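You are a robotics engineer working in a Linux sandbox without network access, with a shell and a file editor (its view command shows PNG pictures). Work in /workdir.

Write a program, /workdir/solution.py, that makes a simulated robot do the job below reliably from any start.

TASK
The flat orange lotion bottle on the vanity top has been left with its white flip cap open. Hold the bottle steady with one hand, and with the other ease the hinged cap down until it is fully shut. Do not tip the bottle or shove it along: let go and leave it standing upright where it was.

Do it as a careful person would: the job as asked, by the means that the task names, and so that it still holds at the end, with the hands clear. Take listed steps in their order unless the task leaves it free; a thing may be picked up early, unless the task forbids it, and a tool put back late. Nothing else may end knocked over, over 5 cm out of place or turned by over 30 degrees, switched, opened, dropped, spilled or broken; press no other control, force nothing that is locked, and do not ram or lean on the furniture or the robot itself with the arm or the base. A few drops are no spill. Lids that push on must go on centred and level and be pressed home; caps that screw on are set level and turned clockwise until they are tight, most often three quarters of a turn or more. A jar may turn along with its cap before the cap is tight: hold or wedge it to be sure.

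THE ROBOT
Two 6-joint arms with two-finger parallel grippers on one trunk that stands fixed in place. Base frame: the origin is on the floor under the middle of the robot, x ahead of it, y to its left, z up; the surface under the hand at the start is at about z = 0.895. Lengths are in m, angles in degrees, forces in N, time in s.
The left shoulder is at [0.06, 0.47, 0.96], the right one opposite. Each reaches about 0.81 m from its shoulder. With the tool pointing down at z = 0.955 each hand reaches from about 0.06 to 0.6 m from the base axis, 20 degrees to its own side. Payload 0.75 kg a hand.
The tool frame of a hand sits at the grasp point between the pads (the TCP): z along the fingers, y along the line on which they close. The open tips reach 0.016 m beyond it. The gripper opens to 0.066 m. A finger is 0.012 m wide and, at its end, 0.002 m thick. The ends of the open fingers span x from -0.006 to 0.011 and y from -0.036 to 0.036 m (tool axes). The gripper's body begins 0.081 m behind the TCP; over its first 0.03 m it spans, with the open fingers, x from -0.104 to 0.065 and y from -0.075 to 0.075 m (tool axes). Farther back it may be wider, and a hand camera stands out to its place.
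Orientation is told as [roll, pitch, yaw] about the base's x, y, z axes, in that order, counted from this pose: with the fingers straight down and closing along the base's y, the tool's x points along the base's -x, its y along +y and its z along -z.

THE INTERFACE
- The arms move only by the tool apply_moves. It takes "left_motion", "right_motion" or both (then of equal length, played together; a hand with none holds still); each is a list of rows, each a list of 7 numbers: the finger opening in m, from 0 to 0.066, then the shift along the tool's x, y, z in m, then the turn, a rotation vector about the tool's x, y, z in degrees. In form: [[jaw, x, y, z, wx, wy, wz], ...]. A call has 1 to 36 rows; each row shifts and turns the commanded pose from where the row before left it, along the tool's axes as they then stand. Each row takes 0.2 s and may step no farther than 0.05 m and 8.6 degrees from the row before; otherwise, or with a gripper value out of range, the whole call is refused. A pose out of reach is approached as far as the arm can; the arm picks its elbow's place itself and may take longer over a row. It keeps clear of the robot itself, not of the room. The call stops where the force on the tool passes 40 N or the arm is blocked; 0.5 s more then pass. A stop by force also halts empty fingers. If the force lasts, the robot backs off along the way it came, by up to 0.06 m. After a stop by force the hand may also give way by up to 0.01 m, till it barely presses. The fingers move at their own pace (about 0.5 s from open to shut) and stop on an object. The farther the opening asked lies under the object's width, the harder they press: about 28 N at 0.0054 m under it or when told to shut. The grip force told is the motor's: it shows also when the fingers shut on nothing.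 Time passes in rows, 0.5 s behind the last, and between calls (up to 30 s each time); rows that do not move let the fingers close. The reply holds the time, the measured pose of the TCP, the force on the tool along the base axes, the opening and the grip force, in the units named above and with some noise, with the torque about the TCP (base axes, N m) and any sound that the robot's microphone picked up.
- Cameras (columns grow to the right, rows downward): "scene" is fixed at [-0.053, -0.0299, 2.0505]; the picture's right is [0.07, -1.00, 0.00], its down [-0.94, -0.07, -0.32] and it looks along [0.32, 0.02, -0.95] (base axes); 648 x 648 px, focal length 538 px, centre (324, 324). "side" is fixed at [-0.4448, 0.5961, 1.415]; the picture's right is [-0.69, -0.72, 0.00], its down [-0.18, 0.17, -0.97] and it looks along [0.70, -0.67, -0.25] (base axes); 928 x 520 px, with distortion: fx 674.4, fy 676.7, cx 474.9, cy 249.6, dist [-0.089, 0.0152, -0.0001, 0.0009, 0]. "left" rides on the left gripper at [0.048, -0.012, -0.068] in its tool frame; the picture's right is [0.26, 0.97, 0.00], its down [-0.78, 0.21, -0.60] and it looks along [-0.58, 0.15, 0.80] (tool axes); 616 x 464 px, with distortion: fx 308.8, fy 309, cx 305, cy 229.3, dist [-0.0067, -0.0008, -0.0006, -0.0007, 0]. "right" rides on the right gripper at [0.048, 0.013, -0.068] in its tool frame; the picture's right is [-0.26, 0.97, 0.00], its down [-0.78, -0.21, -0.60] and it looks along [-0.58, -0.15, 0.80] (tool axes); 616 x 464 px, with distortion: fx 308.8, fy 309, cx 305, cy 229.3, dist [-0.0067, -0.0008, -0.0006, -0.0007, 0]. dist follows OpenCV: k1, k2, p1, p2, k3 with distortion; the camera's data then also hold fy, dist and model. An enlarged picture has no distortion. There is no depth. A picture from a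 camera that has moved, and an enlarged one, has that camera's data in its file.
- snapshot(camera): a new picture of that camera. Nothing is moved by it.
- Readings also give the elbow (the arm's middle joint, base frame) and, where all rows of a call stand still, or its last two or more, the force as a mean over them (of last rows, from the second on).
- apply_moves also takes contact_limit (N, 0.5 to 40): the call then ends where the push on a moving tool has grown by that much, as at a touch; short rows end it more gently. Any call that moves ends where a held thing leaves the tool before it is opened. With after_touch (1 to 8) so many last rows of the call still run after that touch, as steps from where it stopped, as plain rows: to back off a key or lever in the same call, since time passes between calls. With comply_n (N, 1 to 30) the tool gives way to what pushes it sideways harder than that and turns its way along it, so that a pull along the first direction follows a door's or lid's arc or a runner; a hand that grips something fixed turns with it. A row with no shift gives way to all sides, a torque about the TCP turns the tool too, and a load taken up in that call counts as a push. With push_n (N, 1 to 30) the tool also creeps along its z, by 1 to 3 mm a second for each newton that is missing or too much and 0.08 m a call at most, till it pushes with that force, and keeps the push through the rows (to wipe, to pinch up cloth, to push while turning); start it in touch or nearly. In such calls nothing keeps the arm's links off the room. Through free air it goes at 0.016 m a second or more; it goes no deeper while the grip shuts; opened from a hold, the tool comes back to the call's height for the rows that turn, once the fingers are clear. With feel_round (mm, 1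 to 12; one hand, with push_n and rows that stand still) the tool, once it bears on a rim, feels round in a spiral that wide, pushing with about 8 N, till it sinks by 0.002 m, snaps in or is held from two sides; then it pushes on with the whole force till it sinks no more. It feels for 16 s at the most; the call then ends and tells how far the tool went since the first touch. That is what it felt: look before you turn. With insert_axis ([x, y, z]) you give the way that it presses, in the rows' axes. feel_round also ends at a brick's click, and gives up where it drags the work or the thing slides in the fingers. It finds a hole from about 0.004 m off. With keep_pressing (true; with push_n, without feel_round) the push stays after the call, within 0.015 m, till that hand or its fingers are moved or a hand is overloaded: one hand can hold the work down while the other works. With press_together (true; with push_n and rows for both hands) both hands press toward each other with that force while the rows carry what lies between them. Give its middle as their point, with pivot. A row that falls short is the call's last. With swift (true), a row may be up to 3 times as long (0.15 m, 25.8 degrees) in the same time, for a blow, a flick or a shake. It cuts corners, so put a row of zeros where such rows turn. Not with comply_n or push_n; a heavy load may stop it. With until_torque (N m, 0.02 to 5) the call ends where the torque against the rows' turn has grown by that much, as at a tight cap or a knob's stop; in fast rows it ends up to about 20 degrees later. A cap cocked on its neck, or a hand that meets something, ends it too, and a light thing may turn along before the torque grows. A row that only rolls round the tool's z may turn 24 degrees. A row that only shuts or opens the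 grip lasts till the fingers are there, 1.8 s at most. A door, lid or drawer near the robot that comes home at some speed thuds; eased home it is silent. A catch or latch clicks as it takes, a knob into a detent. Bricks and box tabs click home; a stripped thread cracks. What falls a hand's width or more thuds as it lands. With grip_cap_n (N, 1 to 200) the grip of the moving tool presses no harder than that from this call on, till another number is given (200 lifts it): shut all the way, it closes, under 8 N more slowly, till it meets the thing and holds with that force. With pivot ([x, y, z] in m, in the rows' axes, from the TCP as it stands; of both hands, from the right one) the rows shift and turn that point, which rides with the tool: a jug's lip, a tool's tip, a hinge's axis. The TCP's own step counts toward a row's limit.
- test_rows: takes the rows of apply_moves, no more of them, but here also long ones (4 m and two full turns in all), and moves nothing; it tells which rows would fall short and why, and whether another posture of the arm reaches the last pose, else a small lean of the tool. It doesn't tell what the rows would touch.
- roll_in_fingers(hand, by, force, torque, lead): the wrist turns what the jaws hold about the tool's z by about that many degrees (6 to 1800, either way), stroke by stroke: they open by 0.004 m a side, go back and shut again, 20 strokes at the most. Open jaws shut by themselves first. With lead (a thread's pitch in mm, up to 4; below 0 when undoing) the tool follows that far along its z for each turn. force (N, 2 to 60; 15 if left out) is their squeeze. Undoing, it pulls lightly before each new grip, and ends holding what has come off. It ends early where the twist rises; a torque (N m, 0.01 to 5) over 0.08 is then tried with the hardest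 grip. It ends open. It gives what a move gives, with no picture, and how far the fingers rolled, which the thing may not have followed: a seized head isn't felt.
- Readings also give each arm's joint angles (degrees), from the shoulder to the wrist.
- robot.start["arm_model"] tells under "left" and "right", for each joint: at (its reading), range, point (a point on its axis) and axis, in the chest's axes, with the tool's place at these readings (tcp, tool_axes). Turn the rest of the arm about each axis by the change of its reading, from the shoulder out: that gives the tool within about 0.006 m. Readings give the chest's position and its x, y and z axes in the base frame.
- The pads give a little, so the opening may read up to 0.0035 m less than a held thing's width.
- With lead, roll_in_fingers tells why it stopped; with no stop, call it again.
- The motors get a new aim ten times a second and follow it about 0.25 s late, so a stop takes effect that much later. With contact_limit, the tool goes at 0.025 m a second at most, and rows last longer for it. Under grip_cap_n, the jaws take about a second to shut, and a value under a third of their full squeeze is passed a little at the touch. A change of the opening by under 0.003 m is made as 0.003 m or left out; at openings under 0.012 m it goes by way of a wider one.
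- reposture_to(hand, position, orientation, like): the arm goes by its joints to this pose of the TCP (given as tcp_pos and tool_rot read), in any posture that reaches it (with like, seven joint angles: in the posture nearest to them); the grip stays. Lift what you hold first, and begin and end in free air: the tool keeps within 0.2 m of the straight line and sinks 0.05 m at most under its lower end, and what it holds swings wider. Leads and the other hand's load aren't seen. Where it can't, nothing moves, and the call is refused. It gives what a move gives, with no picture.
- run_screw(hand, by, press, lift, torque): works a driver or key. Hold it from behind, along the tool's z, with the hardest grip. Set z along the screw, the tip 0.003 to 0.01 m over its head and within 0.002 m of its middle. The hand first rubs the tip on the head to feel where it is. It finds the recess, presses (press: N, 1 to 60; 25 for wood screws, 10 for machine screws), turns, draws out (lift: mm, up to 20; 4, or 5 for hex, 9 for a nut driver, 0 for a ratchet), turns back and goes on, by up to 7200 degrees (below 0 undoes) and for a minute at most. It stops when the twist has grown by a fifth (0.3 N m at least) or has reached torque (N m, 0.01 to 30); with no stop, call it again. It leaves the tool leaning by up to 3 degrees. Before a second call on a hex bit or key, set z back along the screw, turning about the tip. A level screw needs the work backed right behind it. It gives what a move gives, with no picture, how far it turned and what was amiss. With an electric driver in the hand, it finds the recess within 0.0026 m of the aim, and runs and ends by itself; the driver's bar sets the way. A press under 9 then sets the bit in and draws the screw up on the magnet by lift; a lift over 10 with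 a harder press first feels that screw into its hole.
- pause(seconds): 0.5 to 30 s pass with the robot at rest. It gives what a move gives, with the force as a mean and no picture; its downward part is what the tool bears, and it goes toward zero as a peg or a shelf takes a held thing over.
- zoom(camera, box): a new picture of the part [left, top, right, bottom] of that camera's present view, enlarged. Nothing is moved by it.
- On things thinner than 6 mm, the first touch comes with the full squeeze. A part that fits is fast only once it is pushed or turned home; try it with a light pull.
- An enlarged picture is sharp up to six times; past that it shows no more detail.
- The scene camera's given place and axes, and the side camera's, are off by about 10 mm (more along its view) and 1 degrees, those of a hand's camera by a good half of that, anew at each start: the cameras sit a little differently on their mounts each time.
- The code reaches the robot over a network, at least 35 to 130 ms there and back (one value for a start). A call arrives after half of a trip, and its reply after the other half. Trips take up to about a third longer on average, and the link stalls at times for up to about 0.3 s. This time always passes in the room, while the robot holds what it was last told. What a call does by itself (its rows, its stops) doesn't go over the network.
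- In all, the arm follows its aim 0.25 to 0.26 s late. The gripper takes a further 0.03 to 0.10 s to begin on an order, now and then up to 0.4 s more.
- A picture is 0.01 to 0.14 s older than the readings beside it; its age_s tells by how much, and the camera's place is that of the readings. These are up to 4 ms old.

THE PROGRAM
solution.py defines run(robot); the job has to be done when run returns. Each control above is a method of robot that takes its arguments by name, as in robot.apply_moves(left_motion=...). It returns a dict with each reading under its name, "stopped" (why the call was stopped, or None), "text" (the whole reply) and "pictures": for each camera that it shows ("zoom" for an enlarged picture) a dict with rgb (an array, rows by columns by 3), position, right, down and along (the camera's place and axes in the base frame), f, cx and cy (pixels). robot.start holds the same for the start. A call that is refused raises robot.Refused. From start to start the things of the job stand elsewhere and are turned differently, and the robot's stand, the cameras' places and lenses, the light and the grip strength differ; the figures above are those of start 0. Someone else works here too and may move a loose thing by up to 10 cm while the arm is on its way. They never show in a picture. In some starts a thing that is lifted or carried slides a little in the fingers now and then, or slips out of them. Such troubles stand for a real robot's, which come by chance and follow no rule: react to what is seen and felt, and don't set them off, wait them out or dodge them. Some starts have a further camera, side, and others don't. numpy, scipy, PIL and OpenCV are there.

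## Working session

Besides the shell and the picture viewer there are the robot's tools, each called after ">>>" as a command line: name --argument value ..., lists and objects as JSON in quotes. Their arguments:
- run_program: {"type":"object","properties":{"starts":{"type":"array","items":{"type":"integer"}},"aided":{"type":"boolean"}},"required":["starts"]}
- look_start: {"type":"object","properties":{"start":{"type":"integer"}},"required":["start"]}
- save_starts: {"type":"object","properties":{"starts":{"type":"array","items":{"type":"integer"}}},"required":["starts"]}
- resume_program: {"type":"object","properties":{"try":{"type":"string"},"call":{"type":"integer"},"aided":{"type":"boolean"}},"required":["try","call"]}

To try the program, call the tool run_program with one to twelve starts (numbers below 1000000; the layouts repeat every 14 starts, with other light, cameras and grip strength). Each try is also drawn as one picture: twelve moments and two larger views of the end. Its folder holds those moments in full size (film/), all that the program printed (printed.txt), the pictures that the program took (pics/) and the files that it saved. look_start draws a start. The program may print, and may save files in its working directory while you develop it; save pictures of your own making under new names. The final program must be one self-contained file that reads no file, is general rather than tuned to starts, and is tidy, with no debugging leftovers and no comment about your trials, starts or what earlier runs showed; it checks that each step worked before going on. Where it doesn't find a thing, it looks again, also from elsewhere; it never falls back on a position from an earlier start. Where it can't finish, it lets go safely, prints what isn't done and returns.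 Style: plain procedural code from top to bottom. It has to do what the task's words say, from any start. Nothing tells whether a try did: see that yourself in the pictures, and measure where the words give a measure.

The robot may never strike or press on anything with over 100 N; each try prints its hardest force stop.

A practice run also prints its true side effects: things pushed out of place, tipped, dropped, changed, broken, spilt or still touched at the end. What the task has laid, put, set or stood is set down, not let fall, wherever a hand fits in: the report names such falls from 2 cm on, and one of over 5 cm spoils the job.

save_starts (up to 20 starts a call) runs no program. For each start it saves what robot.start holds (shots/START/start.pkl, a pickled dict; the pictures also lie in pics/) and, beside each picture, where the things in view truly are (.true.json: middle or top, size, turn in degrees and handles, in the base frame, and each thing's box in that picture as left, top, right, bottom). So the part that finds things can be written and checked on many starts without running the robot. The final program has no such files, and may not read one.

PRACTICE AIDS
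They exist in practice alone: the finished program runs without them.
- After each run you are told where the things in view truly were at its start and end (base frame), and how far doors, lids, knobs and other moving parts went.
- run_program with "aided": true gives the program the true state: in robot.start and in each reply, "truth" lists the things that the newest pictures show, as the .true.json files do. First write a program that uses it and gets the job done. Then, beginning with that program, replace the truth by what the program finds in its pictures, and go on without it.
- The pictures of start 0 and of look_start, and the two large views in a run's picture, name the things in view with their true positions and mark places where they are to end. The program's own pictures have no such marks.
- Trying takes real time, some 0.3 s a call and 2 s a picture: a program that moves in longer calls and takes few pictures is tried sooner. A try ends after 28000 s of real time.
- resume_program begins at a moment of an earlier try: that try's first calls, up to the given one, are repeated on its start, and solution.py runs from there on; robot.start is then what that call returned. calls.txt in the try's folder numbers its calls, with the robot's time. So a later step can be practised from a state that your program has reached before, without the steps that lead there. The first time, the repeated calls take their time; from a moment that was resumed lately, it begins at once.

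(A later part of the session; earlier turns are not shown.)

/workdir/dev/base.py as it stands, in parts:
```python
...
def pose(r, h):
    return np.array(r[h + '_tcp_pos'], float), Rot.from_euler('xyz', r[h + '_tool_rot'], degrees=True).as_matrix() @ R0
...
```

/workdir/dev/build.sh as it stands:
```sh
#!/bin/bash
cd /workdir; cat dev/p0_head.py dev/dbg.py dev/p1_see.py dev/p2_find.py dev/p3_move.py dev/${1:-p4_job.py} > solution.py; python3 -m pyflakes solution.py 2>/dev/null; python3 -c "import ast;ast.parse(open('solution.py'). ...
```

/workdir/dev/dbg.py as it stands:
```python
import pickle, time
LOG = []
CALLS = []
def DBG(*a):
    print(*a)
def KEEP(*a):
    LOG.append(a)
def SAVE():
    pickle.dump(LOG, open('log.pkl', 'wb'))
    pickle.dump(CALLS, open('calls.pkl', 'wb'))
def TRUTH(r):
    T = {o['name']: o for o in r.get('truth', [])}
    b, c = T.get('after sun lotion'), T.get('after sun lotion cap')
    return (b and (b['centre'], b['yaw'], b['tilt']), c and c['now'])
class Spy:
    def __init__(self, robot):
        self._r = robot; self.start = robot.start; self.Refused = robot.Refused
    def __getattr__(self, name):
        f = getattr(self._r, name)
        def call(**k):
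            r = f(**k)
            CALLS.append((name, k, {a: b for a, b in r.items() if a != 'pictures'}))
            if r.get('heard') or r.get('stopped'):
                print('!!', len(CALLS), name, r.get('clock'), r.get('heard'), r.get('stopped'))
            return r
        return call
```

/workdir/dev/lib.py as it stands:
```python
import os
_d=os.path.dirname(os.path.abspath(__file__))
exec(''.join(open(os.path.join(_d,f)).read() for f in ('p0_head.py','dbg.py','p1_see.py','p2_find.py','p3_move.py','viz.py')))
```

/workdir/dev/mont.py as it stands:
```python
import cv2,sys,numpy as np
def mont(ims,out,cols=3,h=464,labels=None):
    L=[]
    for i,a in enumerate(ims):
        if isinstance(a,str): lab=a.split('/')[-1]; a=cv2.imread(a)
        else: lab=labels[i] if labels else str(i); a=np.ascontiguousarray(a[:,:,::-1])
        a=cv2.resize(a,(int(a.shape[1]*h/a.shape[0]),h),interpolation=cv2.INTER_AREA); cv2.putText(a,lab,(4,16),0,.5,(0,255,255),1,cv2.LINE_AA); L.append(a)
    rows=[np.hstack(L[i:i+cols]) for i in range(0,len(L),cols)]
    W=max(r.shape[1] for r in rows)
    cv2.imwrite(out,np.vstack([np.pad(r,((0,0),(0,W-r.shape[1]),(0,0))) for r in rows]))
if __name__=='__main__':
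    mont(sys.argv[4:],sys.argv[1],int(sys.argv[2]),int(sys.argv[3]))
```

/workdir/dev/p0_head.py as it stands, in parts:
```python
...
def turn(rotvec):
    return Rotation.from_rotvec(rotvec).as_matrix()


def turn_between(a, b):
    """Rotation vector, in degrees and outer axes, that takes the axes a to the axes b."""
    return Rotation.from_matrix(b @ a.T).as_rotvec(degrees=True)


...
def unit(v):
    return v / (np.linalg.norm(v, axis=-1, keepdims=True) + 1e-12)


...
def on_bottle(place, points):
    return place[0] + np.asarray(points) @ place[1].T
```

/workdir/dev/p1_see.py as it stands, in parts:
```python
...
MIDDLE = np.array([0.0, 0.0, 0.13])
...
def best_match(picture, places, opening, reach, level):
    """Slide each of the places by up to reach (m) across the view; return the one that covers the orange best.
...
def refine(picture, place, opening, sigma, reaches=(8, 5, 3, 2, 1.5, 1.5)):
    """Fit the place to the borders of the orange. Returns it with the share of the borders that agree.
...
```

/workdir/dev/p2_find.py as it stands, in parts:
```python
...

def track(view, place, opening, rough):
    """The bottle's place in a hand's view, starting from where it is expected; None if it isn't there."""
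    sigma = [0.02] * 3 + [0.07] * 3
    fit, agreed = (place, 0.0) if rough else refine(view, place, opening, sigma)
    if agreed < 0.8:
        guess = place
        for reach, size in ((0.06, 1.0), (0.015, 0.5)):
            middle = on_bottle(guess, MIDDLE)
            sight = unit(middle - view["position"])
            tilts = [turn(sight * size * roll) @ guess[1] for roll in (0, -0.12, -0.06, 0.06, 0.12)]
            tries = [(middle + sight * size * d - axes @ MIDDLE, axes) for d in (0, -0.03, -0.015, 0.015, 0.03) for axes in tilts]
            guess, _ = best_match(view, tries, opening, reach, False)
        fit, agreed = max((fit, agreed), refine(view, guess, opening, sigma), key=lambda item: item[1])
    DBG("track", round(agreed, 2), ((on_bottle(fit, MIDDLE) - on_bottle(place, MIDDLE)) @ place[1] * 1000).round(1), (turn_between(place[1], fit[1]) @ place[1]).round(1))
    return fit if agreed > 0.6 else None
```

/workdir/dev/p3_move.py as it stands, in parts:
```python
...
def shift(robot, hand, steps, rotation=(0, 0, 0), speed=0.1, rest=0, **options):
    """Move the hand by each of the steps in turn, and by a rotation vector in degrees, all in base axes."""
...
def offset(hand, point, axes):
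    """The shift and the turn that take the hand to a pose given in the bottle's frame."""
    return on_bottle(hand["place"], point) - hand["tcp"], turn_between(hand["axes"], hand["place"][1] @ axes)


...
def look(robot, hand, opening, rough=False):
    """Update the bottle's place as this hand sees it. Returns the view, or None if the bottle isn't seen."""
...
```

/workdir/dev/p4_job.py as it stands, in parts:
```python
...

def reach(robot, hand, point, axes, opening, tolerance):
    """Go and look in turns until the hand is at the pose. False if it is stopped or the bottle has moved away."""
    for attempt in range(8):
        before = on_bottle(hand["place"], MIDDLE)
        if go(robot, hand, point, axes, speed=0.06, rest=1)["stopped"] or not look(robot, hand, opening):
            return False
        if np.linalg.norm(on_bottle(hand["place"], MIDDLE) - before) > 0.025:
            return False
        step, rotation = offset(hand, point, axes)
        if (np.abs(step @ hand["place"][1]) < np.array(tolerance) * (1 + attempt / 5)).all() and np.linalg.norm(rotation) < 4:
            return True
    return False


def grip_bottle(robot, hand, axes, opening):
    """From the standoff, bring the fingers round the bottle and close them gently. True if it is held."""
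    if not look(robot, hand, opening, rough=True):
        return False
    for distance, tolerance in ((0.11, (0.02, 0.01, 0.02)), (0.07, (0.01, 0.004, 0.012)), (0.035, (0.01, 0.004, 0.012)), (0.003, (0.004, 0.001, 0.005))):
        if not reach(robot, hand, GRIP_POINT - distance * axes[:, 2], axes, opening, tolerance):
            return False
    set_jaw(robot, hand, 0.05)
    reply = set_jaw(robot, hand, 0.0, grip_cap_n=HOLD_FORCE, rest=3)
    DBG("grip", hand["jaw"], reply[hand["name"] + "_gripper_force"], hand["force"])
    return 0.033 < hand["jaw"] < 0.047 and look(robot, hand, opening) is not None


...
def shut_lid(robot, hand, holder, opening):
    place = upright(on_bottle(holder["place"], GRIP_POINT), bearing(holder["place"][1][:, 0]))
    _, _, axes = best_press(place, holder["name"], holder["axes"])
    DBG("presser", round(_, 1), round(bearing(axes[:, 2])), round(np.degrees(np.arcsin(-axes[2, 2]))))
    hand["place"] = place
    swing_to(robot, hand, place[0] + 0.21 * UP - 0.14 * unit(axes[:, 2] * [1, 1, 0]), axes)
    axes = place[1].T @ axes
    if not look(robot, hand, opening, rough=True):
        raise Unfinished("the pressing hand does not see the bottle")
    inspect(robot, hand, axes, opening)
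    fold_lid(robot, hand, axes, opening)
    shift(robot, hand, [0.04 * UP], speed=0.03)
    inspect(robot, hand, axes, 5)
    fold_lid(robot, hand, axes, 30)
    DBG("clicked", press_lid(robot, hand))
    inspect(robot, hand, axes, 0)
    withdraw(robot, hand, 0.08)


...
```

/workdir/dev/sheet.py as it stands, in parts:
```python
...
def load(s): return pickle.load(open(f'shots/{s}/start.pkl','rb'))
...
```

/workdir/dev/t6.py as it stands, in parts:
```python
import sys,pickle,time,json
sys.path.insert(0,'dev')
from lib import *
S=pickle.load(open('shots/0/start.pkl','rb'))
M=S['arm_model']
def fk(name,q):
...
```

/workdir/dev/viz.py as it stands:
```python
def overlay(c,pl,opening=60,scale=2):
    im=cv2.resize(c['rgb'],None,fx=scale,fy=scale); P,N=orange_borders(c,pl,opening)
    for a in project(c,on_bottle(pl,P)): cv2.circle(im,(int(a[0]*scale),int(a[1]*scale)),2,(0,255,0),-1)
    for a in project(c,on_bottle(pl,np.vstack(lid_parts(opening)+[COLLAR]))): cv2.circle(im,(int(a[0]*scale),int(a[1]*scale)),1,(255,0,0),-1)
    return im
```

>>> run_program --starts '[0,2,4,5,8,11]' --aided true

```text
start 0: the program crashed; ended at 16 s after 16 calls; force stops 0; side effects: after sun lotion is still touched; picture: runs/006_start0/film.png
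truly, at the start (base frame, m): after sun lotion middle [0.325, 0.055, 0.986], turned -105.0 degrees; after sun lotion cap middle [0.335, 0.052, 1.095], turned to 60.0 degrees (shut 0.0, open 125.0); hand soap pump middle [0.656, 0.35, 1.074], slid to -0.0 (shut 0.0, open 0.014); distilled water bottle cap middle [0.36, -0.85, 1.058], turned -90.0 degrees; mint mouthwash bottle cap middle [0.46, -0.835, 1.048], turned -80.0 degrees; hand soap middle [0.662, 0.355, 0.971], turned -50.0 degrees; distilled water bottle middle [0.36, -0.85, 0.979], turned -90.0 degrees; mint mouthwash bottle middle [0.46, -0.835, 0.974], turned -80.0 degrees
truly, at the end (base frame, m): after sun lotion middle [0.325, 0.055, 0.986], turned -105.0 degrees; after sun lotion cap middle [0.335, 0.053, 1.095], turned to 60.0 degrees (shut 0.0, open 125.0); jar candle middle [0.56, 0.148, 0.932], turned 0.0 degrees; dental tape lid middle [0.464, 0.092, 0.748], turned to -0.0 degrees (shut 0.0, open 120.0); top vanity drawer middle [0.493, 0.091, 0.765], slid to 0.0 (shut 0.0, open 0.39); hand soap pump middle [0.656, 0.35, 1.074], slid to -0.0 (shut 0.0, open 0.014); rose hand wash pump middle [0.684, -0.079, 1.074], slid to -0.0 (shut 0.0, open 0.014); rose hand wash middle [0.69, -0.075, 0.971], turned -60.0 degrees; hand soap middle [0.662, 0.355, 0.971], turned -50.0 degrees; powder brush middle [0.771, 0.049, 0.984], turned -111.0 degrees
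truly, parts that move: after sun lotion cap turns from 0 (shut) to 125 (open) degrees: 60 at the start, 60 to 60 on the way, 60 at the end; hand soap pump slides from 0 (shut) to 14 (open) mm: -0 at the start, -0 to -0 on the way, -0 at the end; rose hand wash pump slides from 0 (shut) to 14 (open) mm: -0 at the start, -0 to -0 on the way, -0 at the end; dental tape lid turns from 0 (shut) to 120 (open) degrees: -0 at the start, -0 to -0 on the way, -0 at the end; top vanity drawer slides from 0 (shut) to 390 (open) mm: 0 at the start, 0 to 0 on the way, 0 at the end
calibrate left 1.0 [-6.2  0.1  3.7] [ 0.2  0.  -1.1]
calibrate right 1.0 [ 2.7  1.2 -5.4] [ 0.4 -0.5 -0.1]
identify [[2.43, 0.98, 0.77, 60.0, -104.81], [1.9, 0.84, 0.64, 125.0, 77.21]]
hold right [0.333 0.06  0.895] -105 60 0.1 75 14
track 0.86 [  0.4 -15.1  -2.3] [ 2.7 -2.4  0.3]
go right [-49.7 -15.7  -7.8] left [-3.2  1.2  6.9] [ 0.6  0.8 -0. ] [ -5.7 -12.4  -0.3] 0.0661
track 0.85 [2.1 0.1 2. ] [-0.1  1.9  1.3]
go right [-40.2   4.1  -4.4] left [-0.1 -1.8  1.7] [-0.2  0.8 -0. ] [ -7.6 -11.1   2.2] 0.0661
track 0.89 [1.3 0.9 0.2] [0.1 0.8 0.1]
go right [-33.   -0.4  -7.9] left [1.9 1.4 0.6] [-0.  -0.2 -0.3] [ -7.5 -12.7   3.2] 0.0661
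track 0.85 [ 1.1  0.5 -0.1] [0.1 0.6 0.3]
go right [-28.5   2.3  -7.9] left [-0.5 -0.5 -0.1] [-0.1  0.1 -0.2] [ -6.5 -15.4   1.5] 0.0661
track 0.85 [-0.7  0.6  0.3] [-0.1  0.9  0.2]
grip 0.0386 10.3 [-5.  -5.9  3.1]
track 0.81 [ 0.3 -0.3 -0.6] [ 0.2 -1.1  0. ]
Traceback (most recent call last):
  File "solution.py", line 808, in run
    shut_lid(robot, hands["left" if holder["name"] == "right" else "right"], holder, opening)
    ~~~~~~~~^^^^^^^^^^^^^^^^^^^^^^^^^^^^^^^^^^^^^^^^^^^^^^^^^^^^^^^^^^^^^^^^^^^^^^^^^^^^^^^^^
  File "solution.py", line 787, in shut_lid
    DBG("presser", round(_, 1), round(bearing(axes[:, 2])), round(np.degrees(np.arcsin(-axes[2, 2]))))
                   ~~~~~^^^^^^
TypeError: type str doesn't define __round__ method

start 2: the program crashed; ended at 17 s after 18 calls; force stops 0; side effects: after sun lotion is still touched; picture: runs/006_start2/film.png
truly, at the start (base frame, m): after sun lotion middle [0.452, 0.028, 0.986], turned -70.0 degrees; after sun lotion cap middle [0.462, 0.032, 1.095], turned to 60.0 degrees (shut 0.0, open 125.0); hand soap pump middle [0.656, 0.3, 1.074], slid to -0.0 (shut 0.0, open 0.014); hand soap middle [0.662, 0.305, 0.971], turned -50.0 degrees; distilled water bottle cap middle [0.36, -0.9, 1.058], turned -90.0 degrees
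truly, at the end (base frame, m): after sun lotion middle [0.452, 0.028, 0.986], turned -70.0 degrees; after sun lotion cap middle [0.462, 0.032, 1.095], turned to 60.0 degrees (shut 0.0, open 125.0); jar candle middle [0.56, 0.098, 0.932], turned 0.0 degrees; top vanity drawer middle [0.493, 0.041, 0.765], slid to 0.0 (shut 0.0, open 0.39); rose hand wash middle [0.69, -0.125, 0.971], turned -60.0 degrees; rose hand wash pump middle [0.684, -0.129, 1.074], slid to -0.0 (shut 0.0, open 0.014); powder brush middle [0.771, -0.001, 0.984], turned -111.0 degrees; blue emery board middle [0.778, -0.071, 0.975], turned -101.0 degrees; brush cup middle [0.786, -0.008, 0.945], turned 0.0 degrees; hand soap pump middle [0.656, 0.3, 1.074], slid to -0.0 (shut 0.0, open 0.014); hand soap middle [0.662, 0.305, 0.971], turned -50.0 degrees; purple emery board middle [0.779, -0.089, 0.975], turned -79.0 degrees; glass tumbler middle [0.788, -0.08, 0.95], turned 0.0 degrees; deodorant spray middle [0.79, -0.145, 0.986], turned -55.0 degrees; deodorant cap middle [0.79, -0.145, 1.065], turned -55.0 degrees; teal toothbrush middle [0.751, 0.302, 0.992], turned -79.0 degrees
truly, parts that move: after sun lotion cap turns from 0 (shut) to 125 (open) degrees: 60 at the start, 60 to 60 on the way, 60 at the end; hand soap pump slides from 0 (shut) to 14 (open) mm: -0 at the start, -0 to -0 on the way, -0 at the end; top vanity drawer slides from 0 (shut) to 390 (open) mm: 0 at the start, 0 to 0 on the way, 0 at the end; rose hand wash pump slides from 0 (shut) to 14 (open) mm: -0 at the start, -0 to -0 on the way, -0 at the end
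calibrate left 1.0 [ 6.8 -4.7 -7. ] [ 0.5  0.6 -0.3]
calibrate right 1.0 [ 0.1 -2.2  1.4] [-0.8  0.6 -0. ]
identify [[2.34, 0.78, 0.63, 60.0, -70.76], [1.39, 0.6, 0.56, 95.0, 109.23]]
hold left [0.451 0.034 0.895] -71 60 0.0 -71 20
track 0.96 [  9.6 -21.  -12.3] [ 0.5  1.  -2.9]
go left [ 60.  -13.3 -26.2] left [1.3 1.7 6.4] [ 0.7 -0.7 -0.4] [-10.5   6.1   1.7] 0.066
track 0.97 [1.6 1.8 4.2] [ 0.2  0.  -0.2]
go left [40.8  3.1 -3.4] left [-0.7 -0.1  0.1] [ 0.  -0.1 -0. ] [-10.7  10.3   0.8] 0.066
track 0.93 [-0.6  1.5  1.7] [ 0.2 -0.6  0. ]
go left [ 32.2   1.1 -11.2] left [-0.5 -0.1  0.7] [-0.  -0.2  0.1] [-11.5   9.    1.6] 0.066
track 0.92 [0.2 0.9 0.9] [ 0.  -0.1 -0.3]
go left [30.2  0.7 -9.8] left [-0.6  1.   0.4] [ 0.  -0.  -0.1] [-9.9  9.9  1.7] 0.066
track 0.87 [-0.2  0.7 -0.2] [-0.   0.6 -0.2]
go left [-0.6  1.3  0.2] left [-2.   0.6 -0.3] [-0.2  0.2 -0.1] [-9.4  9.2  0.5] 0.066
track 0.9 [-0.   0.4  0.4] [ 0.1 -0.1  0.2]
grip 0.0387 9.6 [-5.9  4.7  0.8]
track 0.88 [ 0.2  0.1 -0.2] [ 0.  -0.   0.1]
Traceback (most recent call last):
  File "solution.py", line 808, in run
    shut_lid(robot, hands["left" if holder["name"] == "right" else "right"], holder, opening)
    ~~~~~~~~^^^^^^^^^^^^^^^^^^^^^^^^^^^^^^^^^^^^^^^^^^^^^^^^^^^^^^^^^^^^^^^^^^^^^^^^^^^^^^^^^
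  File "solution.py", line 787, in shut_lid
    DBG("presser", round(_, 1), round(bearing(axes[:, 2])), round(np.degrees(np.arcsin(-axes[2, 2]))))
                   ~~~~~^^^^^^
TypeError: type str doesn't define __round__ method

start 4: the program crashed; ended at 112 s after 95 calls; force stops 0; side effects: none; picture: runs/006_start4/film.png
truly, at the start (base frame, m): after sun lotion middle [0.399, 0.012, 0.986], turned 168.0 degrees; after sun lotion cap middle [0.397, 0.002, 1.095], turned to 60.0 degrees (shut 0.0, open 125.0); hand soap pump middle [0.606, 0.3, 1.074], slid to -0.0 (shut 0.0, open 0.014); hand soap middle [0.612, 0.305, 0.971], turned -50.0 degrees; distilled water bottle cap middle [0.31, -0.9, 1.058], turned -90.0 degrees; mint mouthwash bottle cap middle [0.41, -0.885, 1.048], turned -80.0 degrees
truly, at the end (base frame, m): after sun lotion middle [0.399, 0.012, 0.986], turned 168.0 degrees; after sun lotion cap middle [0.397, 0.002, 1.095], turned to 60.0 degrees (shut 0.0, open 125.0); hand soap pump middle [0.606, 0.3, 1.074], slid to -0.0 (shut 0.0, open 0.014); hand soap middle [0.612, 0.305, 0.971], turned -50.0 degrees; distilled water bottle cap middle [0.31, -0.9, 1.058], turned -90.0 degrees; mint mouthwash bottle cap middle [0.41, -0.885, 1.048], turned -80.0 degrees
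truly, parts that move: after sun lotion cap turns from 0 (shut) to 125 (open) degrees: 60 at the start, 60 to 60 on the way, 60 at the end; hand soap pump slides from 0 (shut) to 14 (open) mm: -0 at the start, -0 to -0 on the way, -0 at the end; top vanity drawer slides from 0 (shut) to 390 (open) mm: 0 at the start, 0 to 0 on the way, 0 at the end; rose hand wash pump slides from 0 (shut) to 14 (open) mm: -0 at the start, -0 to -0 on the way, -0 at the end
[ 1.2 -0.2  6.1]
go left [-66.4 -13.3 -12. ] left [-3.8  1.4  5. ] [0.7 0.3 0.9] [-3.  13.4  1. ] 0.066
track 0.93 [0.7 1.9 1.8] [0.  0.7 0.4]
go left [-41.3   3.1  -4.6] left [-1.1  0.5  1. ] [ 0.1  0.2 -0.4] [-5.1 14.   1.6] 0.066
track 0.91 [0.8 1.4 0.4] [ 0.1 -0.4 -0.3]
go left [-33.6   1.   -7.1] left [-0.3  0.1  0.2] [-0.2  0.  -0.2] [-6.1 14.5  1.2] 0.066
track 0.89 [-0.2  1.5 -0.1] [ 0.1 -0.6 -0. ]
go left [-30.9   0.7  -7.4] left [-0.6 -0.2 -0.1] [-0.1 -0.1  0. ] [-6.9 13.6  1. ] 0.066
track 0.55 [-5.2  1.5 10.2] [ 0.6 -6.5 -2.1]
identify [[2.49, 0.9, 0.73, 65.0, 163.62], [1.4, 0.42, 0.55, 70.0, -0.59]]
hold left [0.386 0.002 0.895] 164 65 0.1 -16 14
track 0.97 [-17.2 -32.4  -2.6] [ 1.2 -0.3  6. ]
go left [-66.6 -14.1 -11.8] left [-3.4  0.8  3. ] [0.6 0.2 0.6] [-3.  11.7  1.7] 0.066
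track 0.92 [0.8 1.8 1.7] [0.  0.4 0.6]
go left [-40.8   2.7  -6.1] left [-0.6  1.6  1.9] [-0.   0.2 -0.2] [-3.9 13.6  0.4] 0.066
track 0.92 [0.9 1.5 0.5] [ 0.   0.4 -0.3]
go left [-32.9   2.   -6.8] left [-1.4  0.3  1. ] [-0.2  0.4 -0.2] [-6.  13.7  0.2] 0.066
track 0.89 [-0.2  1.2  0.1] [ 0.2 -0.9 -0.1]
go left [-31.7   0.6  -6.6] left [-0.4  0.5  0.8] [ 0.  -0.4 -0.3] [-7.1 13.8  1.9] 0.066
track 0.54 [-6.   0.3 12. ] [ 0.4 -7.   0.6]
identify [[2.49, 0.91, 0.74, 65.0, 163.59], [1.92, 0.69, 0.64, 30.0, -13.05]]
hold left [0.386 0.002 0.895] 164 65 0.1 -16 14
track 0.99 [-17.  -32.3  -2.6] [ 1.2 -0.2  6.2]
go left [-66.5 -13.3 -12.2] left [-4.1  0.8  5.9] [ 0.6 -0.   0.3] [-2.8 14.3  1.4] 0.066
track 0.91 [0.8 1.8 1.8] [0.1 0.6 0.2]
go left [-41.5   1.9  -3.3] left [-0.8  1.5 -1.2] [-0.2  0.4  0.2] [-4.4 13.4  1.4] 0.066
track 0.91 [0.5 1.5 0.2] [ 0.1 -0.3 -0.2]
go left [-33.5   1.7  -9.3] left [-0.5  0.2 -0.1] [-0.   0.2  0. ] [-5.4 14.   1. ] 0.066
track 0.86 [-0.1  1.3  0.4] [ 0.1 -0.7  0. ]
go left [-30.7   0.6  -7.7] left [-0.7  0.1  2.1] [-0.1 -0.1 -0.4] [-7.  13.9  2.4] 0.066
track 0.53 [-7.3 -0.4 14.8] [ 0.7 -8.3  1.3]
Traceback (most recent call last):
  File "solution.py", line 807, in run
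    holder, opening = take_hold(robot, hands)
                      ~~~~~~~~~^^^^^^^^^^^^^^
  File "solution.py", line 731, in take_hold
    raise Unfinished("the bottle could not be taken hold of")
<run_path>.Unfinished: the bottle could not be taken hold of

start 5: the program crashed; ended at 16 s after 16 calls; force stops 0; side effects: after sun lotion is still touched; picture: runs/006_start5/film.png
truly, at the start (base frame, m): after sun lotion middle [0.56, 0.01, 0.986], turned -68.0 degrees; after sun lotion cap middle [0.57, 0.014, 1.095], turned to 60.0 degrees (shut 0.0, open 125.0); distilled water bottle cap middle [0.56, -0.8, 1.058], turned -90.0 degrees
truly, at the end (base frame, m): after sun lotion middle [0.56, 0.01, 0.986], turned -68.0 degrees; after sun lotion cap middle [0.571, 0.014, 1.095], turned to 60.0 degrees (shut 0.0, open 125.0); jar candle middle [0.76, 0.198, 0.932], turned 0.0 degrees; top vanity drawer middle [0.693, 0.141, 0.765], slid to 0.0 (shut 0.0, open 0.39); rose hand wash pump middle [0.884, -0.029, 1.074], slid to -0.0 (shut 0.0, open 0.014); rose hand wash middle [0.89, -0.025, 0.971], turned -60.0 degrees; distilled water bottle cap middle [0.56, -0.8, 1.058], turned -90.0 degrees; deodorant spray middle [0.99, -0.045, 0.986], turned -55.0 degrees; deodorant cap middle [0.99, -0.045, 1.065], turned -55.0 degrees
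truly, parts that move: after sun lotion cap turns from 0 (shut) to 125 (open) degrees: 60 at the start, 60 to 60 on the way, 60 at the end; top vanity drawer slides from 0 (shut) to 390 (open) mm: 0 at the start, 0 to 0 on the way, 0 at the end; rose hand wash pump slides from 0 (shut) to 14 (open) mm: -0 at the start, -0 to -0 on the way, -0 at the end; hand soap pump slides from 0 (shut) to 14 (open) mm: -0 at the start, -0 to -0 on the way, -0 at the end
calibrate left 0.96 [ 4.2  1.5 -5.4] [ 0.4  0.2 -0. ]
calibrate right 0.85 [ 1.9  5.3 -3.8] [-0.3  0.2 -0.3]
identify [[2.41, 0.96, 0.59, 60.0, -68.04], [1.61, 0.66, 0.54, 85.0, 111.62]]
hold left [ 0.553 -0.005  0.895] -68 60 0.0 -68 20
track 0.97 [ -9.4  -0.5 -16.7] [ 5.4  1.5 -2. ]
go left [ 40.7  -0.9 -28.4] left [0.8 2.5 7.4] [ 0.3 -0.7 -0.1] [-11.9   8.3  -0.1] 0.066
track 0.95 [ 0.5 -3.4  3.1] [ 0.   0.2 -0.9]
go left [39.4  0.8 -3.1] left [-0.5 -0.4  0.2] [0.  0.1 0.1] [-15.6  11.6  -0.9] 0.066
track 0.95 [-0.1  1.3  2. ] [ 0.1 -0.3  0.1]
go left [ 33.1   1.  -10.3] left [-0.3  0.2  0.7] [ 0.2 -0.4  0.3] [-17.4  12.5  -0.6] 0.066
track 0.91 [0.4 0.1 1.6] [ 0.2 -0.3 -0.1]
go left [31.   0.2 -9.3] left [-2.1 -0.5  0.9] [-0.2 -0.  -0.2] [-18.2  13.1   0.2] 0.066
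track 0.88 [0.9 0.1 1.1] [0.  0.8 0. ]
grip 0.0388 9.7 [-16.1   9.8   1.5]
track 0.86 [0.2 0.7 0.1] [-0.1  0.1  0.1]
Traceback (most recent call last):
  File "solution.py", line 808, in run
    shut_lid(robot, hands["left" if holder["name"] == "right" else "right"], holder, opening)
    ~~~~~~~~^^^^^^^^^^^^^^^^^^^^^^^^^^^^^^^^^^^^^^^^^^^^^^^^^^^^^^^^^^^^^^^^^^^^^^^^^^^^^^^^^
  File "solution.py", line 787, in shut_lid
    DBG("presser", round(_, 1), round(bearing(axes[:, 2])), round(np.degrees(np.arcsin(-axes[2, 2]))))
                   ~~~~~^^^^^^
TypeError: type str doesn't define __round__ method

start 8: the program crashed; ended at 49 s after 47 calls; force stops 0; side effects: after sun lotion is still touched; picture: runs/006_start8/film.png
truly, at the start (base frame, m): after sun lotion middle [0.543, -0.008, 0.986], turned -25.0 degrees; after sun lotion cap middle [0.548, 0.002, 1.095], turned to 60.0 degrees (shut 0.0, open 125.0); distilled water bottle cap middle [0.46, -0.8, 1.058], turned -90.0 degrees; distilled water bottle middle [0.46, -0.8, 0.979], turned -90.0 degrees; mint mouthwash bottle cap middle [0.56, -0.785, 1.048], turned -80.0 degrees
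truly, at the end (base frame, m): after sun lotion middle [0.543, -0.008, 0.986], turned -26.0 degrees; after sun lotion cap middle [0.548, 0.002, 1.095], turned to 60.0 degrees (shut 0.0, open 125.0); rose hand wash pump middle [0.784, -0.029, 1.074], slid to -0.0 (shut 0.0, open 0.014); rose hand wash middle [0.79, -0.025, 0.971], turned -60.0 degrees; jar candle middle [0.66, 0.198, 0.932], turned 0.0 degrees; top vanity drawer middle [0.593, 0.141, 0.765], slid to 0.0 (shut 0.0, open 0.39); powder brush middle [0.871, 0.099, 0.984], turned -111.0 degrees; purple emery board middle [0.879, 0.011, 0.975], turned -79.0 degrees; blue emery board middle [0.878, 0.029, 0.975], turned -101.0 degrees; deodorant spray middle [0.89, -0.045, 0.986], turned -55.0 degrees; deodorant cap middle [0.89, -0.045, 1.065], turned -55.0 degrees; glass tumbler middle [0.888, 0.02, 0.95], turned 0.0 degrees; brush cup middle [0.886, 0.092, 0.945], turned 0.0 degrees; distilled water bottle cap middle [0.46, -0.8, 1.058], turned -90.0 degrees; right sink hot tap middle [0.878, -0.217, 0.926], turned to 0.0 degrees (shut 0.0, open 80.0); distilled water bottle middle [0.46, -0.8, 0.979], turned -90.0 degrees
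truly, parts that move: after sun lotion cap turns from 0 (shut) to 125 (open) degrees: 60 at the start, 60 to 60 on the way, 60 at the end; top vanity drawer slides from 0 (shut) to 390 (open) mm: 0 at the start, 0 to 0 on the way, 0 at the end; hand soap pump slides from 0 (shut) to 14 (open) mm: -0 at the start, -0 to -0 on the way, -0 at the end; rose hand wash pump slides from 0 (shut) to 14 (open) mm: -0 at the start, -0 to -0 on the way, -0 at the end; right sink hot tap turns from 0 (shut) to 80 (open) degrees: 0 at the start, 0 to 0 on the way, 0 at the end
 0.  0.2] [-11.7  13.4   1.7] 0.0659
track 0.86 [-0.2  0.1 -1.1] [0.  0.9 0.2]
go left [32.  -0.4 -4. ] left [-0.1 -0.8  0.1] [ 0.2 -0.1 -0.2] [-13.   13.1   0.6] 0.0659
track 0.68 [ 8.3 -2.1 12.6] [-0.5 -5.  -2.5]
go left [ 9.9 -1.9 11.3] left [1.4 0.6 2.6] [ 0.2 -0.6  0.1] [-11.5  13.9   3.5] 0.0659
track 0.67 [-3.1  1.4 -1.5] [0.1 2.4 3.4]
go left [-3.4  2.5  0.8] left [-0.7 -2.7  4.5] [ 0.1 -0.3 -0.4] [-9.2 13.9  1.3] 0.0659
track 0.71 [ 0.1 -0.5 -0.9] [ 0.  -0.7 -1.7]
go left [-1.  -2.9  3.3] left [-0.7  2.  -0.3] [-0.1  0.5 -0.3] [ 5.5 -7.7  1.8] 0.0659
track 0.75 [-0.7 -0.7 -1.4] [ 0.5 -0.2 -1.3]
go left [-2.1  2.1 -2.1] left [ 1.5 -0.3  9.4] [-0.1 -0.5  0. ] [  7.6 -12.7  -1.8] 0.0659
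track 0.67 [1.2 1.1 2.8] [-0.7  0.6  1.9]
go left [ 1.8  0.8 12.2] left [ 1.9 -5.2 15.2] [-0.7 -1.6 -0.1] [-0.2 -0.2 -8.5] 0.0659
track 0.59 [0.5 0.8 1.7] [-0.2  2.   1.7]
identify [[2.4, 0.92, 0.67, 60.0, -25.23], [1.43, 0.6, 0.59, 35.0, 157.94]]
hold left [0.545 0.017 0.895] -25 60 0.7 -25 8
track 0.99 [ 13.7 -17.4   5.5] [-2.7 -3.5  0.4]
go left [ 61.8 -18.6 -11.5] left [ 3.9 -1.2  5.9] [-0.7 -0.7  0.1] [-8.7 11.3  3. ] 0.0659
track 0.92 [-0.7 -0.7 -0.6] [ 0.2  0.5 -0.2]
go left [41.8 -0.7  0.5] left [ 1.2 -0.2 -0.9] [ 0.2 -0.1 -0.2] [-10.8  12.8   1.3] 0.0659
track 0.89 [-0.7 -0.5 -1.2] [0.  0.9 0.1]
go left [34.1 -0.6 -6.1] left [0.5 0.3 0.7] [0.3 0.1 0. ] [-11.7  14.2   2.2] 0.0659
track 0.88 [-0.5 -0.2 -1.1] [-0.   0.9 -0.1]
go left [30.7  0.6 -4.5] left [ 1.1 -0.4  1.6] [-0.2 -0.  -0.4] [-13.   15.    1.5] 0.0659
track 0.7 [ 8.9 -1.2 13.5] [-0.3 -5.  -2. ]
go left [12.1 -0.8 13.3] left [ 0.7 -0.1  1.2] [ 0.4 -0.7  0.4] [-12.5  13.3   3.2] 0.0659
track 0.67 [-3.1  0.2 -1.9] [-0.2  1.5  2.9]
grip 0.0352 10.2 [-8.4  9.   1.6]
track 0.61 [1.2 1.1 2.4] [-0.3 -0.1  2.4]
Traceback (most recent call last):
  File "solution.py", line 808, in run
    shut_lid(robot, hands["left" if holder["name"] == "right" else "right"], holder, opening)
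    ~~~~~~~~^^^^^^^^^^^^^^^^^^^^^^^^^^^^^^^^^^^^^^^^^^^^^^^^^^^^^^^^^^^^^^^^^^^^^^^^^^^^^^^^^
  File "solution.py", line 787, in shut_lid
    DBG("presser", round(_, 1), round(bearing(axes[:, 2])), round(np.degrees(np.arcsin(-axes[2, 2]))))
                   ~~~~~^^^^^^
TypeError: type str doesn't define __round__ method

start 11: the program crashed; ended at 16 s after 16 calls; force stops 0; side effects: after sun lotion is still touched; picture: runs/006_start11/film.png
truly, at the start (base frame, m): after sun lotion middle [0.384, -0.055, 0.986], turned -172.0 degrees; after sun lotion cap middle [0.385, -0.066, 1.095], turned to 60.0 degrees (shut 0.0, open 125.0); hand soap pump middle [0.656, 0.35, 1.074], slid to -0.0 (shut 0.0, open 0.014); distilled water bottle cap middle [0.36, -0.85, 1.058], turned -90.0 degrees; mint mouthwash bottle cap middle [0.46, -0.835, 1.048], turned -80.0 degrees; hand soap middle [0.662, 0.355, 0.971], turned -50.0 degrees; distilled water bottle middle [0.36, -0.85, 0.979], turned -90.0 degrees; mint mouthwash bottle middle [0.46, -0.835, 0.974], turned -80.0 degrees
truly, at the end (base frame, m): after sun lotion middle [0.384, -0.054, 0.986], turned -172.0 degrees; after sun lotion cap middle [0.386, -0.064, 1.095], turned to 60.0 degrees (shut 0.0, open 125.0); jar candle middle [0.56, 0.148, 0.932], turned 0.0 degrees; top vanity drawer middle [0.493, 0.091, 0.765], slid to 0.0 (shut 0.0, open 0.39); rose hand wash pump middle [0.684, -0.079, 1.074], slid to -0.0 (shut 0.0, open 0.014); rose hand wash middle [0.69, -0.075, 0.971], turned -60.0 degrees; hand soap pump middle [0.656, 0.35, 1.074], slid to -0.0 (shut 0.0, open 0.014); powder brush middle [0.771, 0.049, 0.984], turned -111.0 degrees; purple emery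 board middle [0.779, -0.039, 0.975], turned -79.0 degrees; blue emery board middle [0.778, -0.021, 0.975], turned -101.0 degrees; deodorant spray middle [0.79, -0.095, 0.986], turned -55.0 degrees; glass tumbler middle [0.788, -0.03, 0.95], turned 0.0 degrees; deodorant cap middle [0.79, -0.095, 1.065], turned -55.0 degrees; brush cup middle [0.786, 0.042, 0.945], turned 0.0 degrees; hand soap middle [0.662, 0.355, 0.971], turned -50.0 degrees
truly, parts that move: after sun lotion cap turns from 0 (shut) to 125 (open) degrees: 60 at the start, 60 to 60 on the way, 60 at the end; hand soap pump slides from 0 (shut) to 14 (open) mm: -0 at the start, -0 to -0 on the way, -0 at the end; top vanity drawer slides from 0 (shut) to 390 (open) mm: 0 at the start, 0 to 0 on the way, 0 at the end; rose hand wash pump slides from 0 (shut) to 14 (open) mm: -0 at the start, -0 to -0 on the way, -0 at the end
calibrate left 1.0 [ 2.1 -1.6 -5. ] [ 0.1 -0.1 -0.3]
calibrate right 1.0 [ 0.1 -0.6 -4.9] [ 0.1 -0.2 -0.5]
identify [[1.84, 0.84, 0.69, 25.0, 10.15], [2.29, 0.99, 0.64, 60.0, -172.3]]
hold right [ 0.356 -0.047  0.895] -172 60 0.1 8 14
track 0.87 [-26.   13.8  -3.9] [-0.4 -0.3 -0.3]
go right [-73.5  12.6 -14.1] left [-2.1 -0.3  0.4] [ 0.1 -0.5 -0.3] [-1.1  3.9  5.6] 0.066
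track 0.94 [ 0.1 -0.3  1.1] [-0.2  1.1  0.3]
go right [-40.2   1.  -10.1] left [-1.  -2.7  3.8] [-0.9  0.3  0.1] [ -4.6 -12.8   1.7] 0.066
track 0.88 [-0.5  0.1  0.4] [ 0.   0.  -0.3]
go right [-35.1  -2.1  -4.3] left [-1.2 -0.2  0.9] [-0.2  0.1 -0.1] [ -4.8 -14.7   1. ] 0.066
track 0.89 [-0.3 -0.1 -0.3] [-0.1 -1.  -0. ]
go right [-31.8   0.3  -6.5] left [-0.1 -0.7  0.7] [ 0.2  0.1 -0.1] [ -7.3 -15.    1.1] 0.066
track 0.77 [-0.2 -0.4 -0.1] [-0.1 -0.2  0.4]
grip 0.0384 11.4 [-3.1 -8.7  1.6]
track 0.75 [-0.3 -1.7  0.4] [ 0.5  0.1 -0. ]
Traceback (most recent call last):
  File "solution.py", line 808, in run
    shut_lid(robot, hands["left" if holder["name"] == "right" else "right"], holder, opening)
    ~~~~~~~~^^^^^^^^^^^^^^^^^^^^^^^^^^^^^^^^^^^^^^^^^^^^^^^^^^^^^^^^^^^^^^^^^^^^^^^^^^^^^^^^^
  File "solution.py", line 787, in shut_lid
    DBG("presser", round(_, 1), round(bearing(axes[:, 2])), round(np.degrees(np.arcsin(-axes[2, 2]))))
                   ~~~~~^^^^^^
TypeError: type str doesn't define __round__ method
```

```bash
cd /workdir && python3 - <<'E'
s=open('dev/dbg.py').read()
s=s.replace('''def DBG(*a):
    print(*a)
''','''import sys
_OUT = sys.stdout if 'lib' in __name__ else open('dbg.txt', 'w')
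def DBG(*a):
    print(*a, file=_OUT, flush=True)
''').replace("print('!!'","DBG('!!'")
open('dev/dbg.py','w').write(s)
s=open('dev/p4_job.py').read()
s=s.replace("_, _, axes = best_press","cost, _, axes = best_press").replace('DBG("presser", round(_, 1)','DBG("presser", round(cost, 1)')
open('dev/p4_job.py','w').write(s)
E
cat > /tmp/v.py <<'E'
import sys
sys.path.insert(0,'dev')
from lib import *
from mont import mont
ims=[]
for d,ks in(('006_start4',(3,4)),('006_start8',(3,4)),('006_start11',(4,5))):
    L=[e for e in pickle.load(open(f'runs/{d}/log.pkl','rb')) if e[0]=='look']
    prev=None
    for k in ks:
        pl=L[ks[0]][2]
        ims.append(overlay(L[k][1],pl,60,1))
mont(ims,'/tmp/a.png',3,464)
E
python3 /tmp/v.py
```

```text
(no output)
```

View /tmp/a.png

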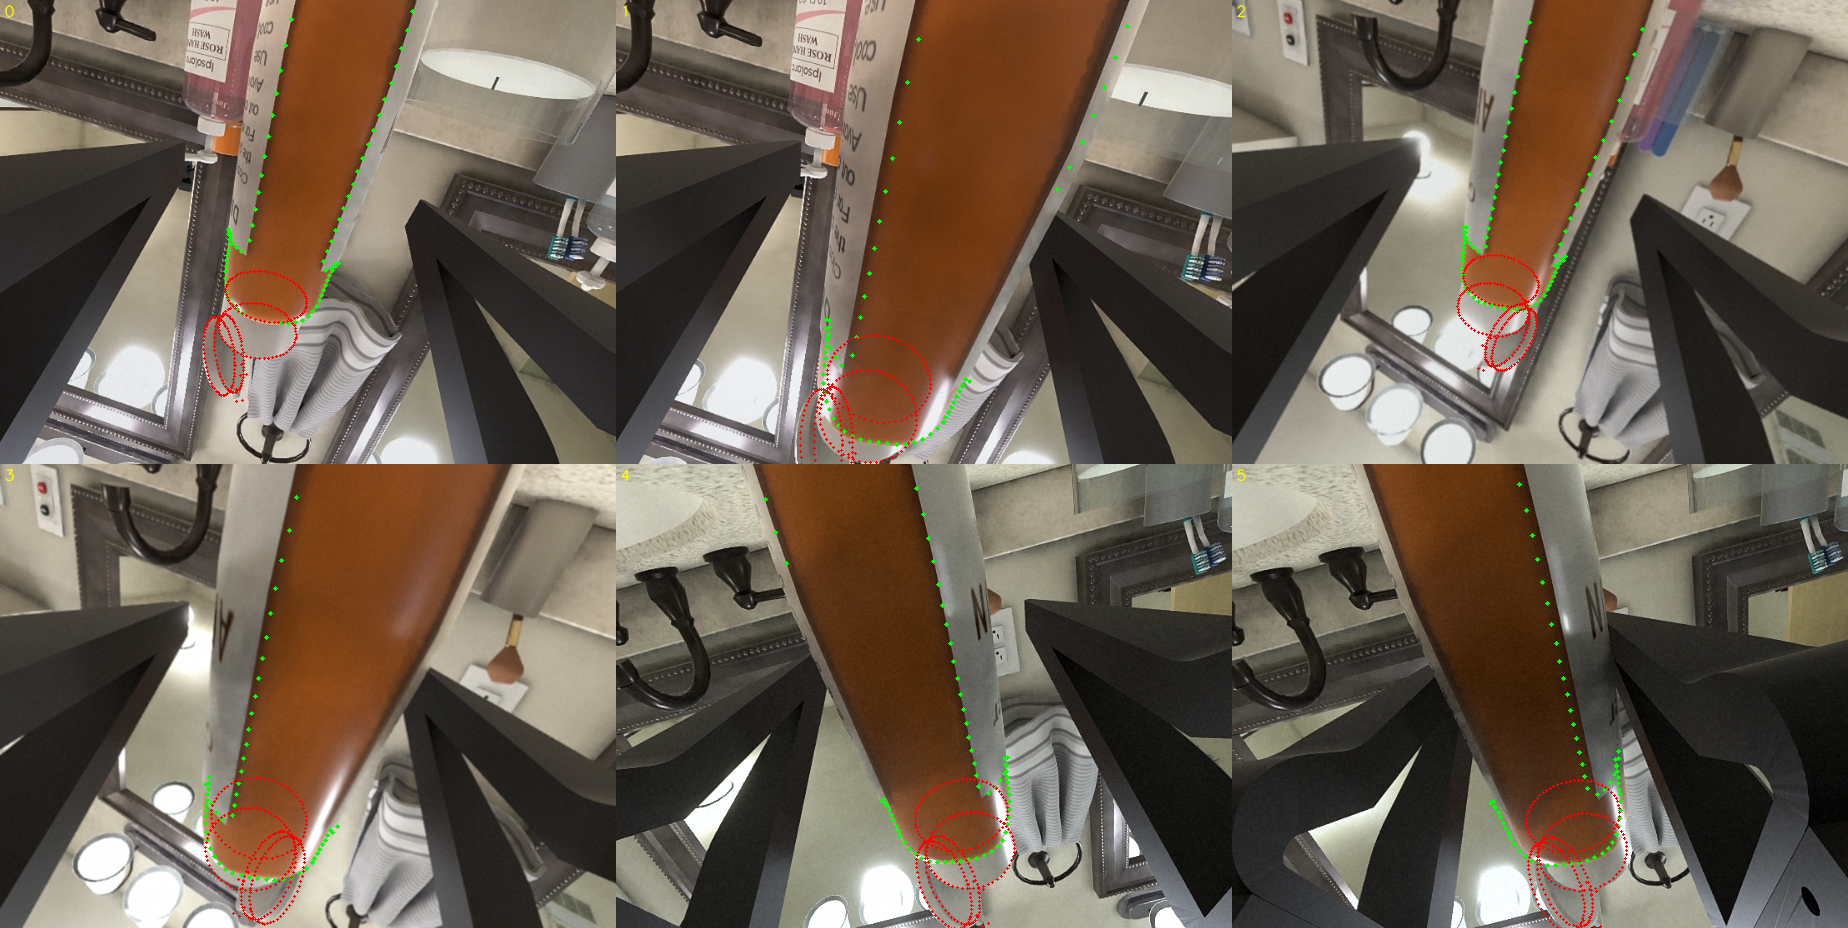

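```bash
cd /workdir && python3 - <<'E'
s=open('dev/p2_find.py').read()
a=s.index('def track(view')
s=s[:a]+'''def track(view, place, opening, rough):
    """The bottle's place in a hand's view, starting from where it is expected; None if it isn't there."""
    fit, agreed = (place, 0.0) if rough else refine(view, place, opening, [0.002] * 3 + [0.01] * 3, (4, 3, 2, 1.5, 1.5))
    if agreed < 0.75:
        guess = place
        for reach, size in ((0.06, 1.0), (0.015, 0.5)):
            middle = on_bottle(guess, MIDDLE)
            sight = unit(middle - view["position"])
            tilts = [turn(sight * size * roll) @ guess[1] for roll in (0, -0.12, -0.06, 0.06, 0.12)]
            tries = [(middle + sight * size * d - axes @ MIDDLE, axes) for d in (0, -0.03, -0.015, 0.015, 0.03) for axes in tilts]
            guess, _ = best_match(view, tries, opening, reach, False)
        other, other_agreed = refine(view, guess, opening, [0.02] * 3 + [0.07] * 3)
        if other_agreed > max(0.65, agreed + 0.2):
            fit, agreed = other, other_agreed
    DBG("track", round(agreed, 2), ((on_bottle(fit, MIDDLE) - on_bottle(place, MIDDLE)) @ place[1] * 1000).round(1), (turn_between(place[1], fit[1]) @ place[1]).round(1))
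    return fit if agreed > 0.45 else None


'''
open('dev/p2_find.py','w').write(s)
E
cat > /tmp/v.py <<'E'
import sys
sys.path.insert(0,'dev')
from lib import *
for d,n in(('006_start4',5),('006_start8',9),('006_start11',6),('006_start0',6),('006_start5',6),('005_start1',8)):
    L=[e for e in pickle.load(open(f'runs/{d}/log.pkl','rb')) if e[0]=='look']
    pl=L[0][2]; print(d)
    for k in range(1,n):
        pl=track(L[k][1],pl,60,False) or pl
E
python3 /tmp/v.py
```

```text
006_start4
track 0.9 [0.8 1.8 1.8] [0.1 0.1 0.2]
track 0.91 [0.5 1.4 0.6] [ 0.1 -0.   0. ]
track 0.84 [0.1 1.1 0.2] [ 0.  -0.3  0.1]
track 0.6 [ 0.5  1.2 -0. ] [-0.  -0.1  0.1]
006_start8
track 0.93 [-0.5 -0.6 -0.5] [ 0.4  0.2 -0.1]
track 0.89 [-0.9 -0.8 -1. ] [-0.   0.5  0.1]
track 0.88 [-0.4  0.1 -1.3] [0.  0.9 0.1]
track 0.78 [-0.  -0.8 -1. ] [0.  0.4 0. ]
track 0.61 [ 1.9 -0.7  3.9] [ 0.  -0.3 -0.4]
track 0.67 [1.3 0.3 2.1] [-0.1 -0.4 -0.3]
track 0.67 [ 0.7 -0.2  1.2] [ 0.1 -0.3 -0.5]
track 0.69 [ 0.5 -0.   1.2] [-0.4 -0.4 -0.2]
006_start11
track 0.94 [ 0.2 -0.3  0.8] [-0.2  0.4  0.2]
track 0.86 [-0.5  0.   0.5] [-0.   0.3 -0. ]
track 0.86 [-0.2 -0.1 -0. ] [ 0.  -0.3 -0.1]
track 0.79 [-0.2 -0.3 -0.1] [ 0.  -0.3  0.2]
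track 0.75 [-0.4 -1.7  0.5] [ 0.4 -0.1  0.1]
006_start0
track 0.78 [0.6 0.8 1.7] [-0.2  0.3  0.3]
track 0.87 [2.3 0.5 0.2] [0.2 1.  0.6]
track 0.86 [1.4 0.4 0.1] [0.  1.1 0.6]
track 0.81 [ 0.8  0.5 -1.2] [0.  0.2 0. ]
track 0.81 [-0.5 -0.3  0.5] [0.2 0.1 0.2]
006_start5
track 0.95 [ 0.4 -3.3  3.1] [ 0.1  0.1 -0.5]
track 0.96 [-0.   1.2  1.9] [ 0.  -0.  -0.2]
track 0.9 [0.4 0.1 1.6] [ 0.1 -0.2 -0.1]
track 0.88 [0.8 0.1 1.1] [0.1 0.4 0.1]
track 0.87 [0.2 0.6 0.1] [-0.1  0.1  0.1]
005_start1
track 0.86 [2.3 1.4 2. ] [-0.   0.4  0.4]
track 0.82 [-0.  -0.1 -0. ] [-0.   0.2  0.1]
track 0.94 [ 0.6 -0.2  0.3] [0.1 0.2 0.5]
track 0.84 [-0.4  0.4  0.5] [-0.1 -0.1  0.2]
track 0.84 [-0.2  0.1 -0.3] [-0.   0.   0.1]
track 0.87 [-0.2 -0.   0.3] [-0.  0.  0.]
track 0.85 [-0.4  0.6  0.2] [0. 0. 0.]
```

```bash
cd /workdir && python3 - <<'E'
s=open('dev/p4_job.py').read()
a=s.index('def reach(robot'); b=s.index('def grip_bottle')
s=s[:a]+'''def reach(robot, hand, point, axes, opening, tolerance):
    """Go and look in turns until the hand is at the pose. False if it is stopped or the bottle has moved away."""
    step, rotation = offset(hand, point, axes)
    for attempt in range(8):
        before = on_bottle(hand["place"], MIDDLE)
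        if shift(robot, hand, [step], rotation, speed=0.06, rest=1)["stopped"] or not look(robot, hand, opening):
            return False
        if np.linalg.norm(on_bottle(hand["place"], MIDDLE) - before) > 0.025:
            return False
        step, rotation = offset(hand, point, axes)
        miss = step @ hand["place"][1]
        DBG("reach", hand["name"], (miss * 1000).round(1), (rotation @ hand["place"][1]).round(1), hand["force"])
        too_far = np.abs(miss) > np.array(tolerance) * (1 + attempt / 4)
        if not too_far.any() and np.linalg.norm(rotation) < 4:
            return True
        step, rotation = hand["place"][1] @ (miss * too_far), rotation * (np.linalg.norm(rotation) > 2)
    return False


'''+s[b:]
s=s.replace("(0.003, (0.004, 0.001, 0.005))","(0.003, (0.005, 0.001, 0.01))")
open('dev/p4_job.py','w').write(s)
E
dev/build.sh
```

```text
(no output)
```

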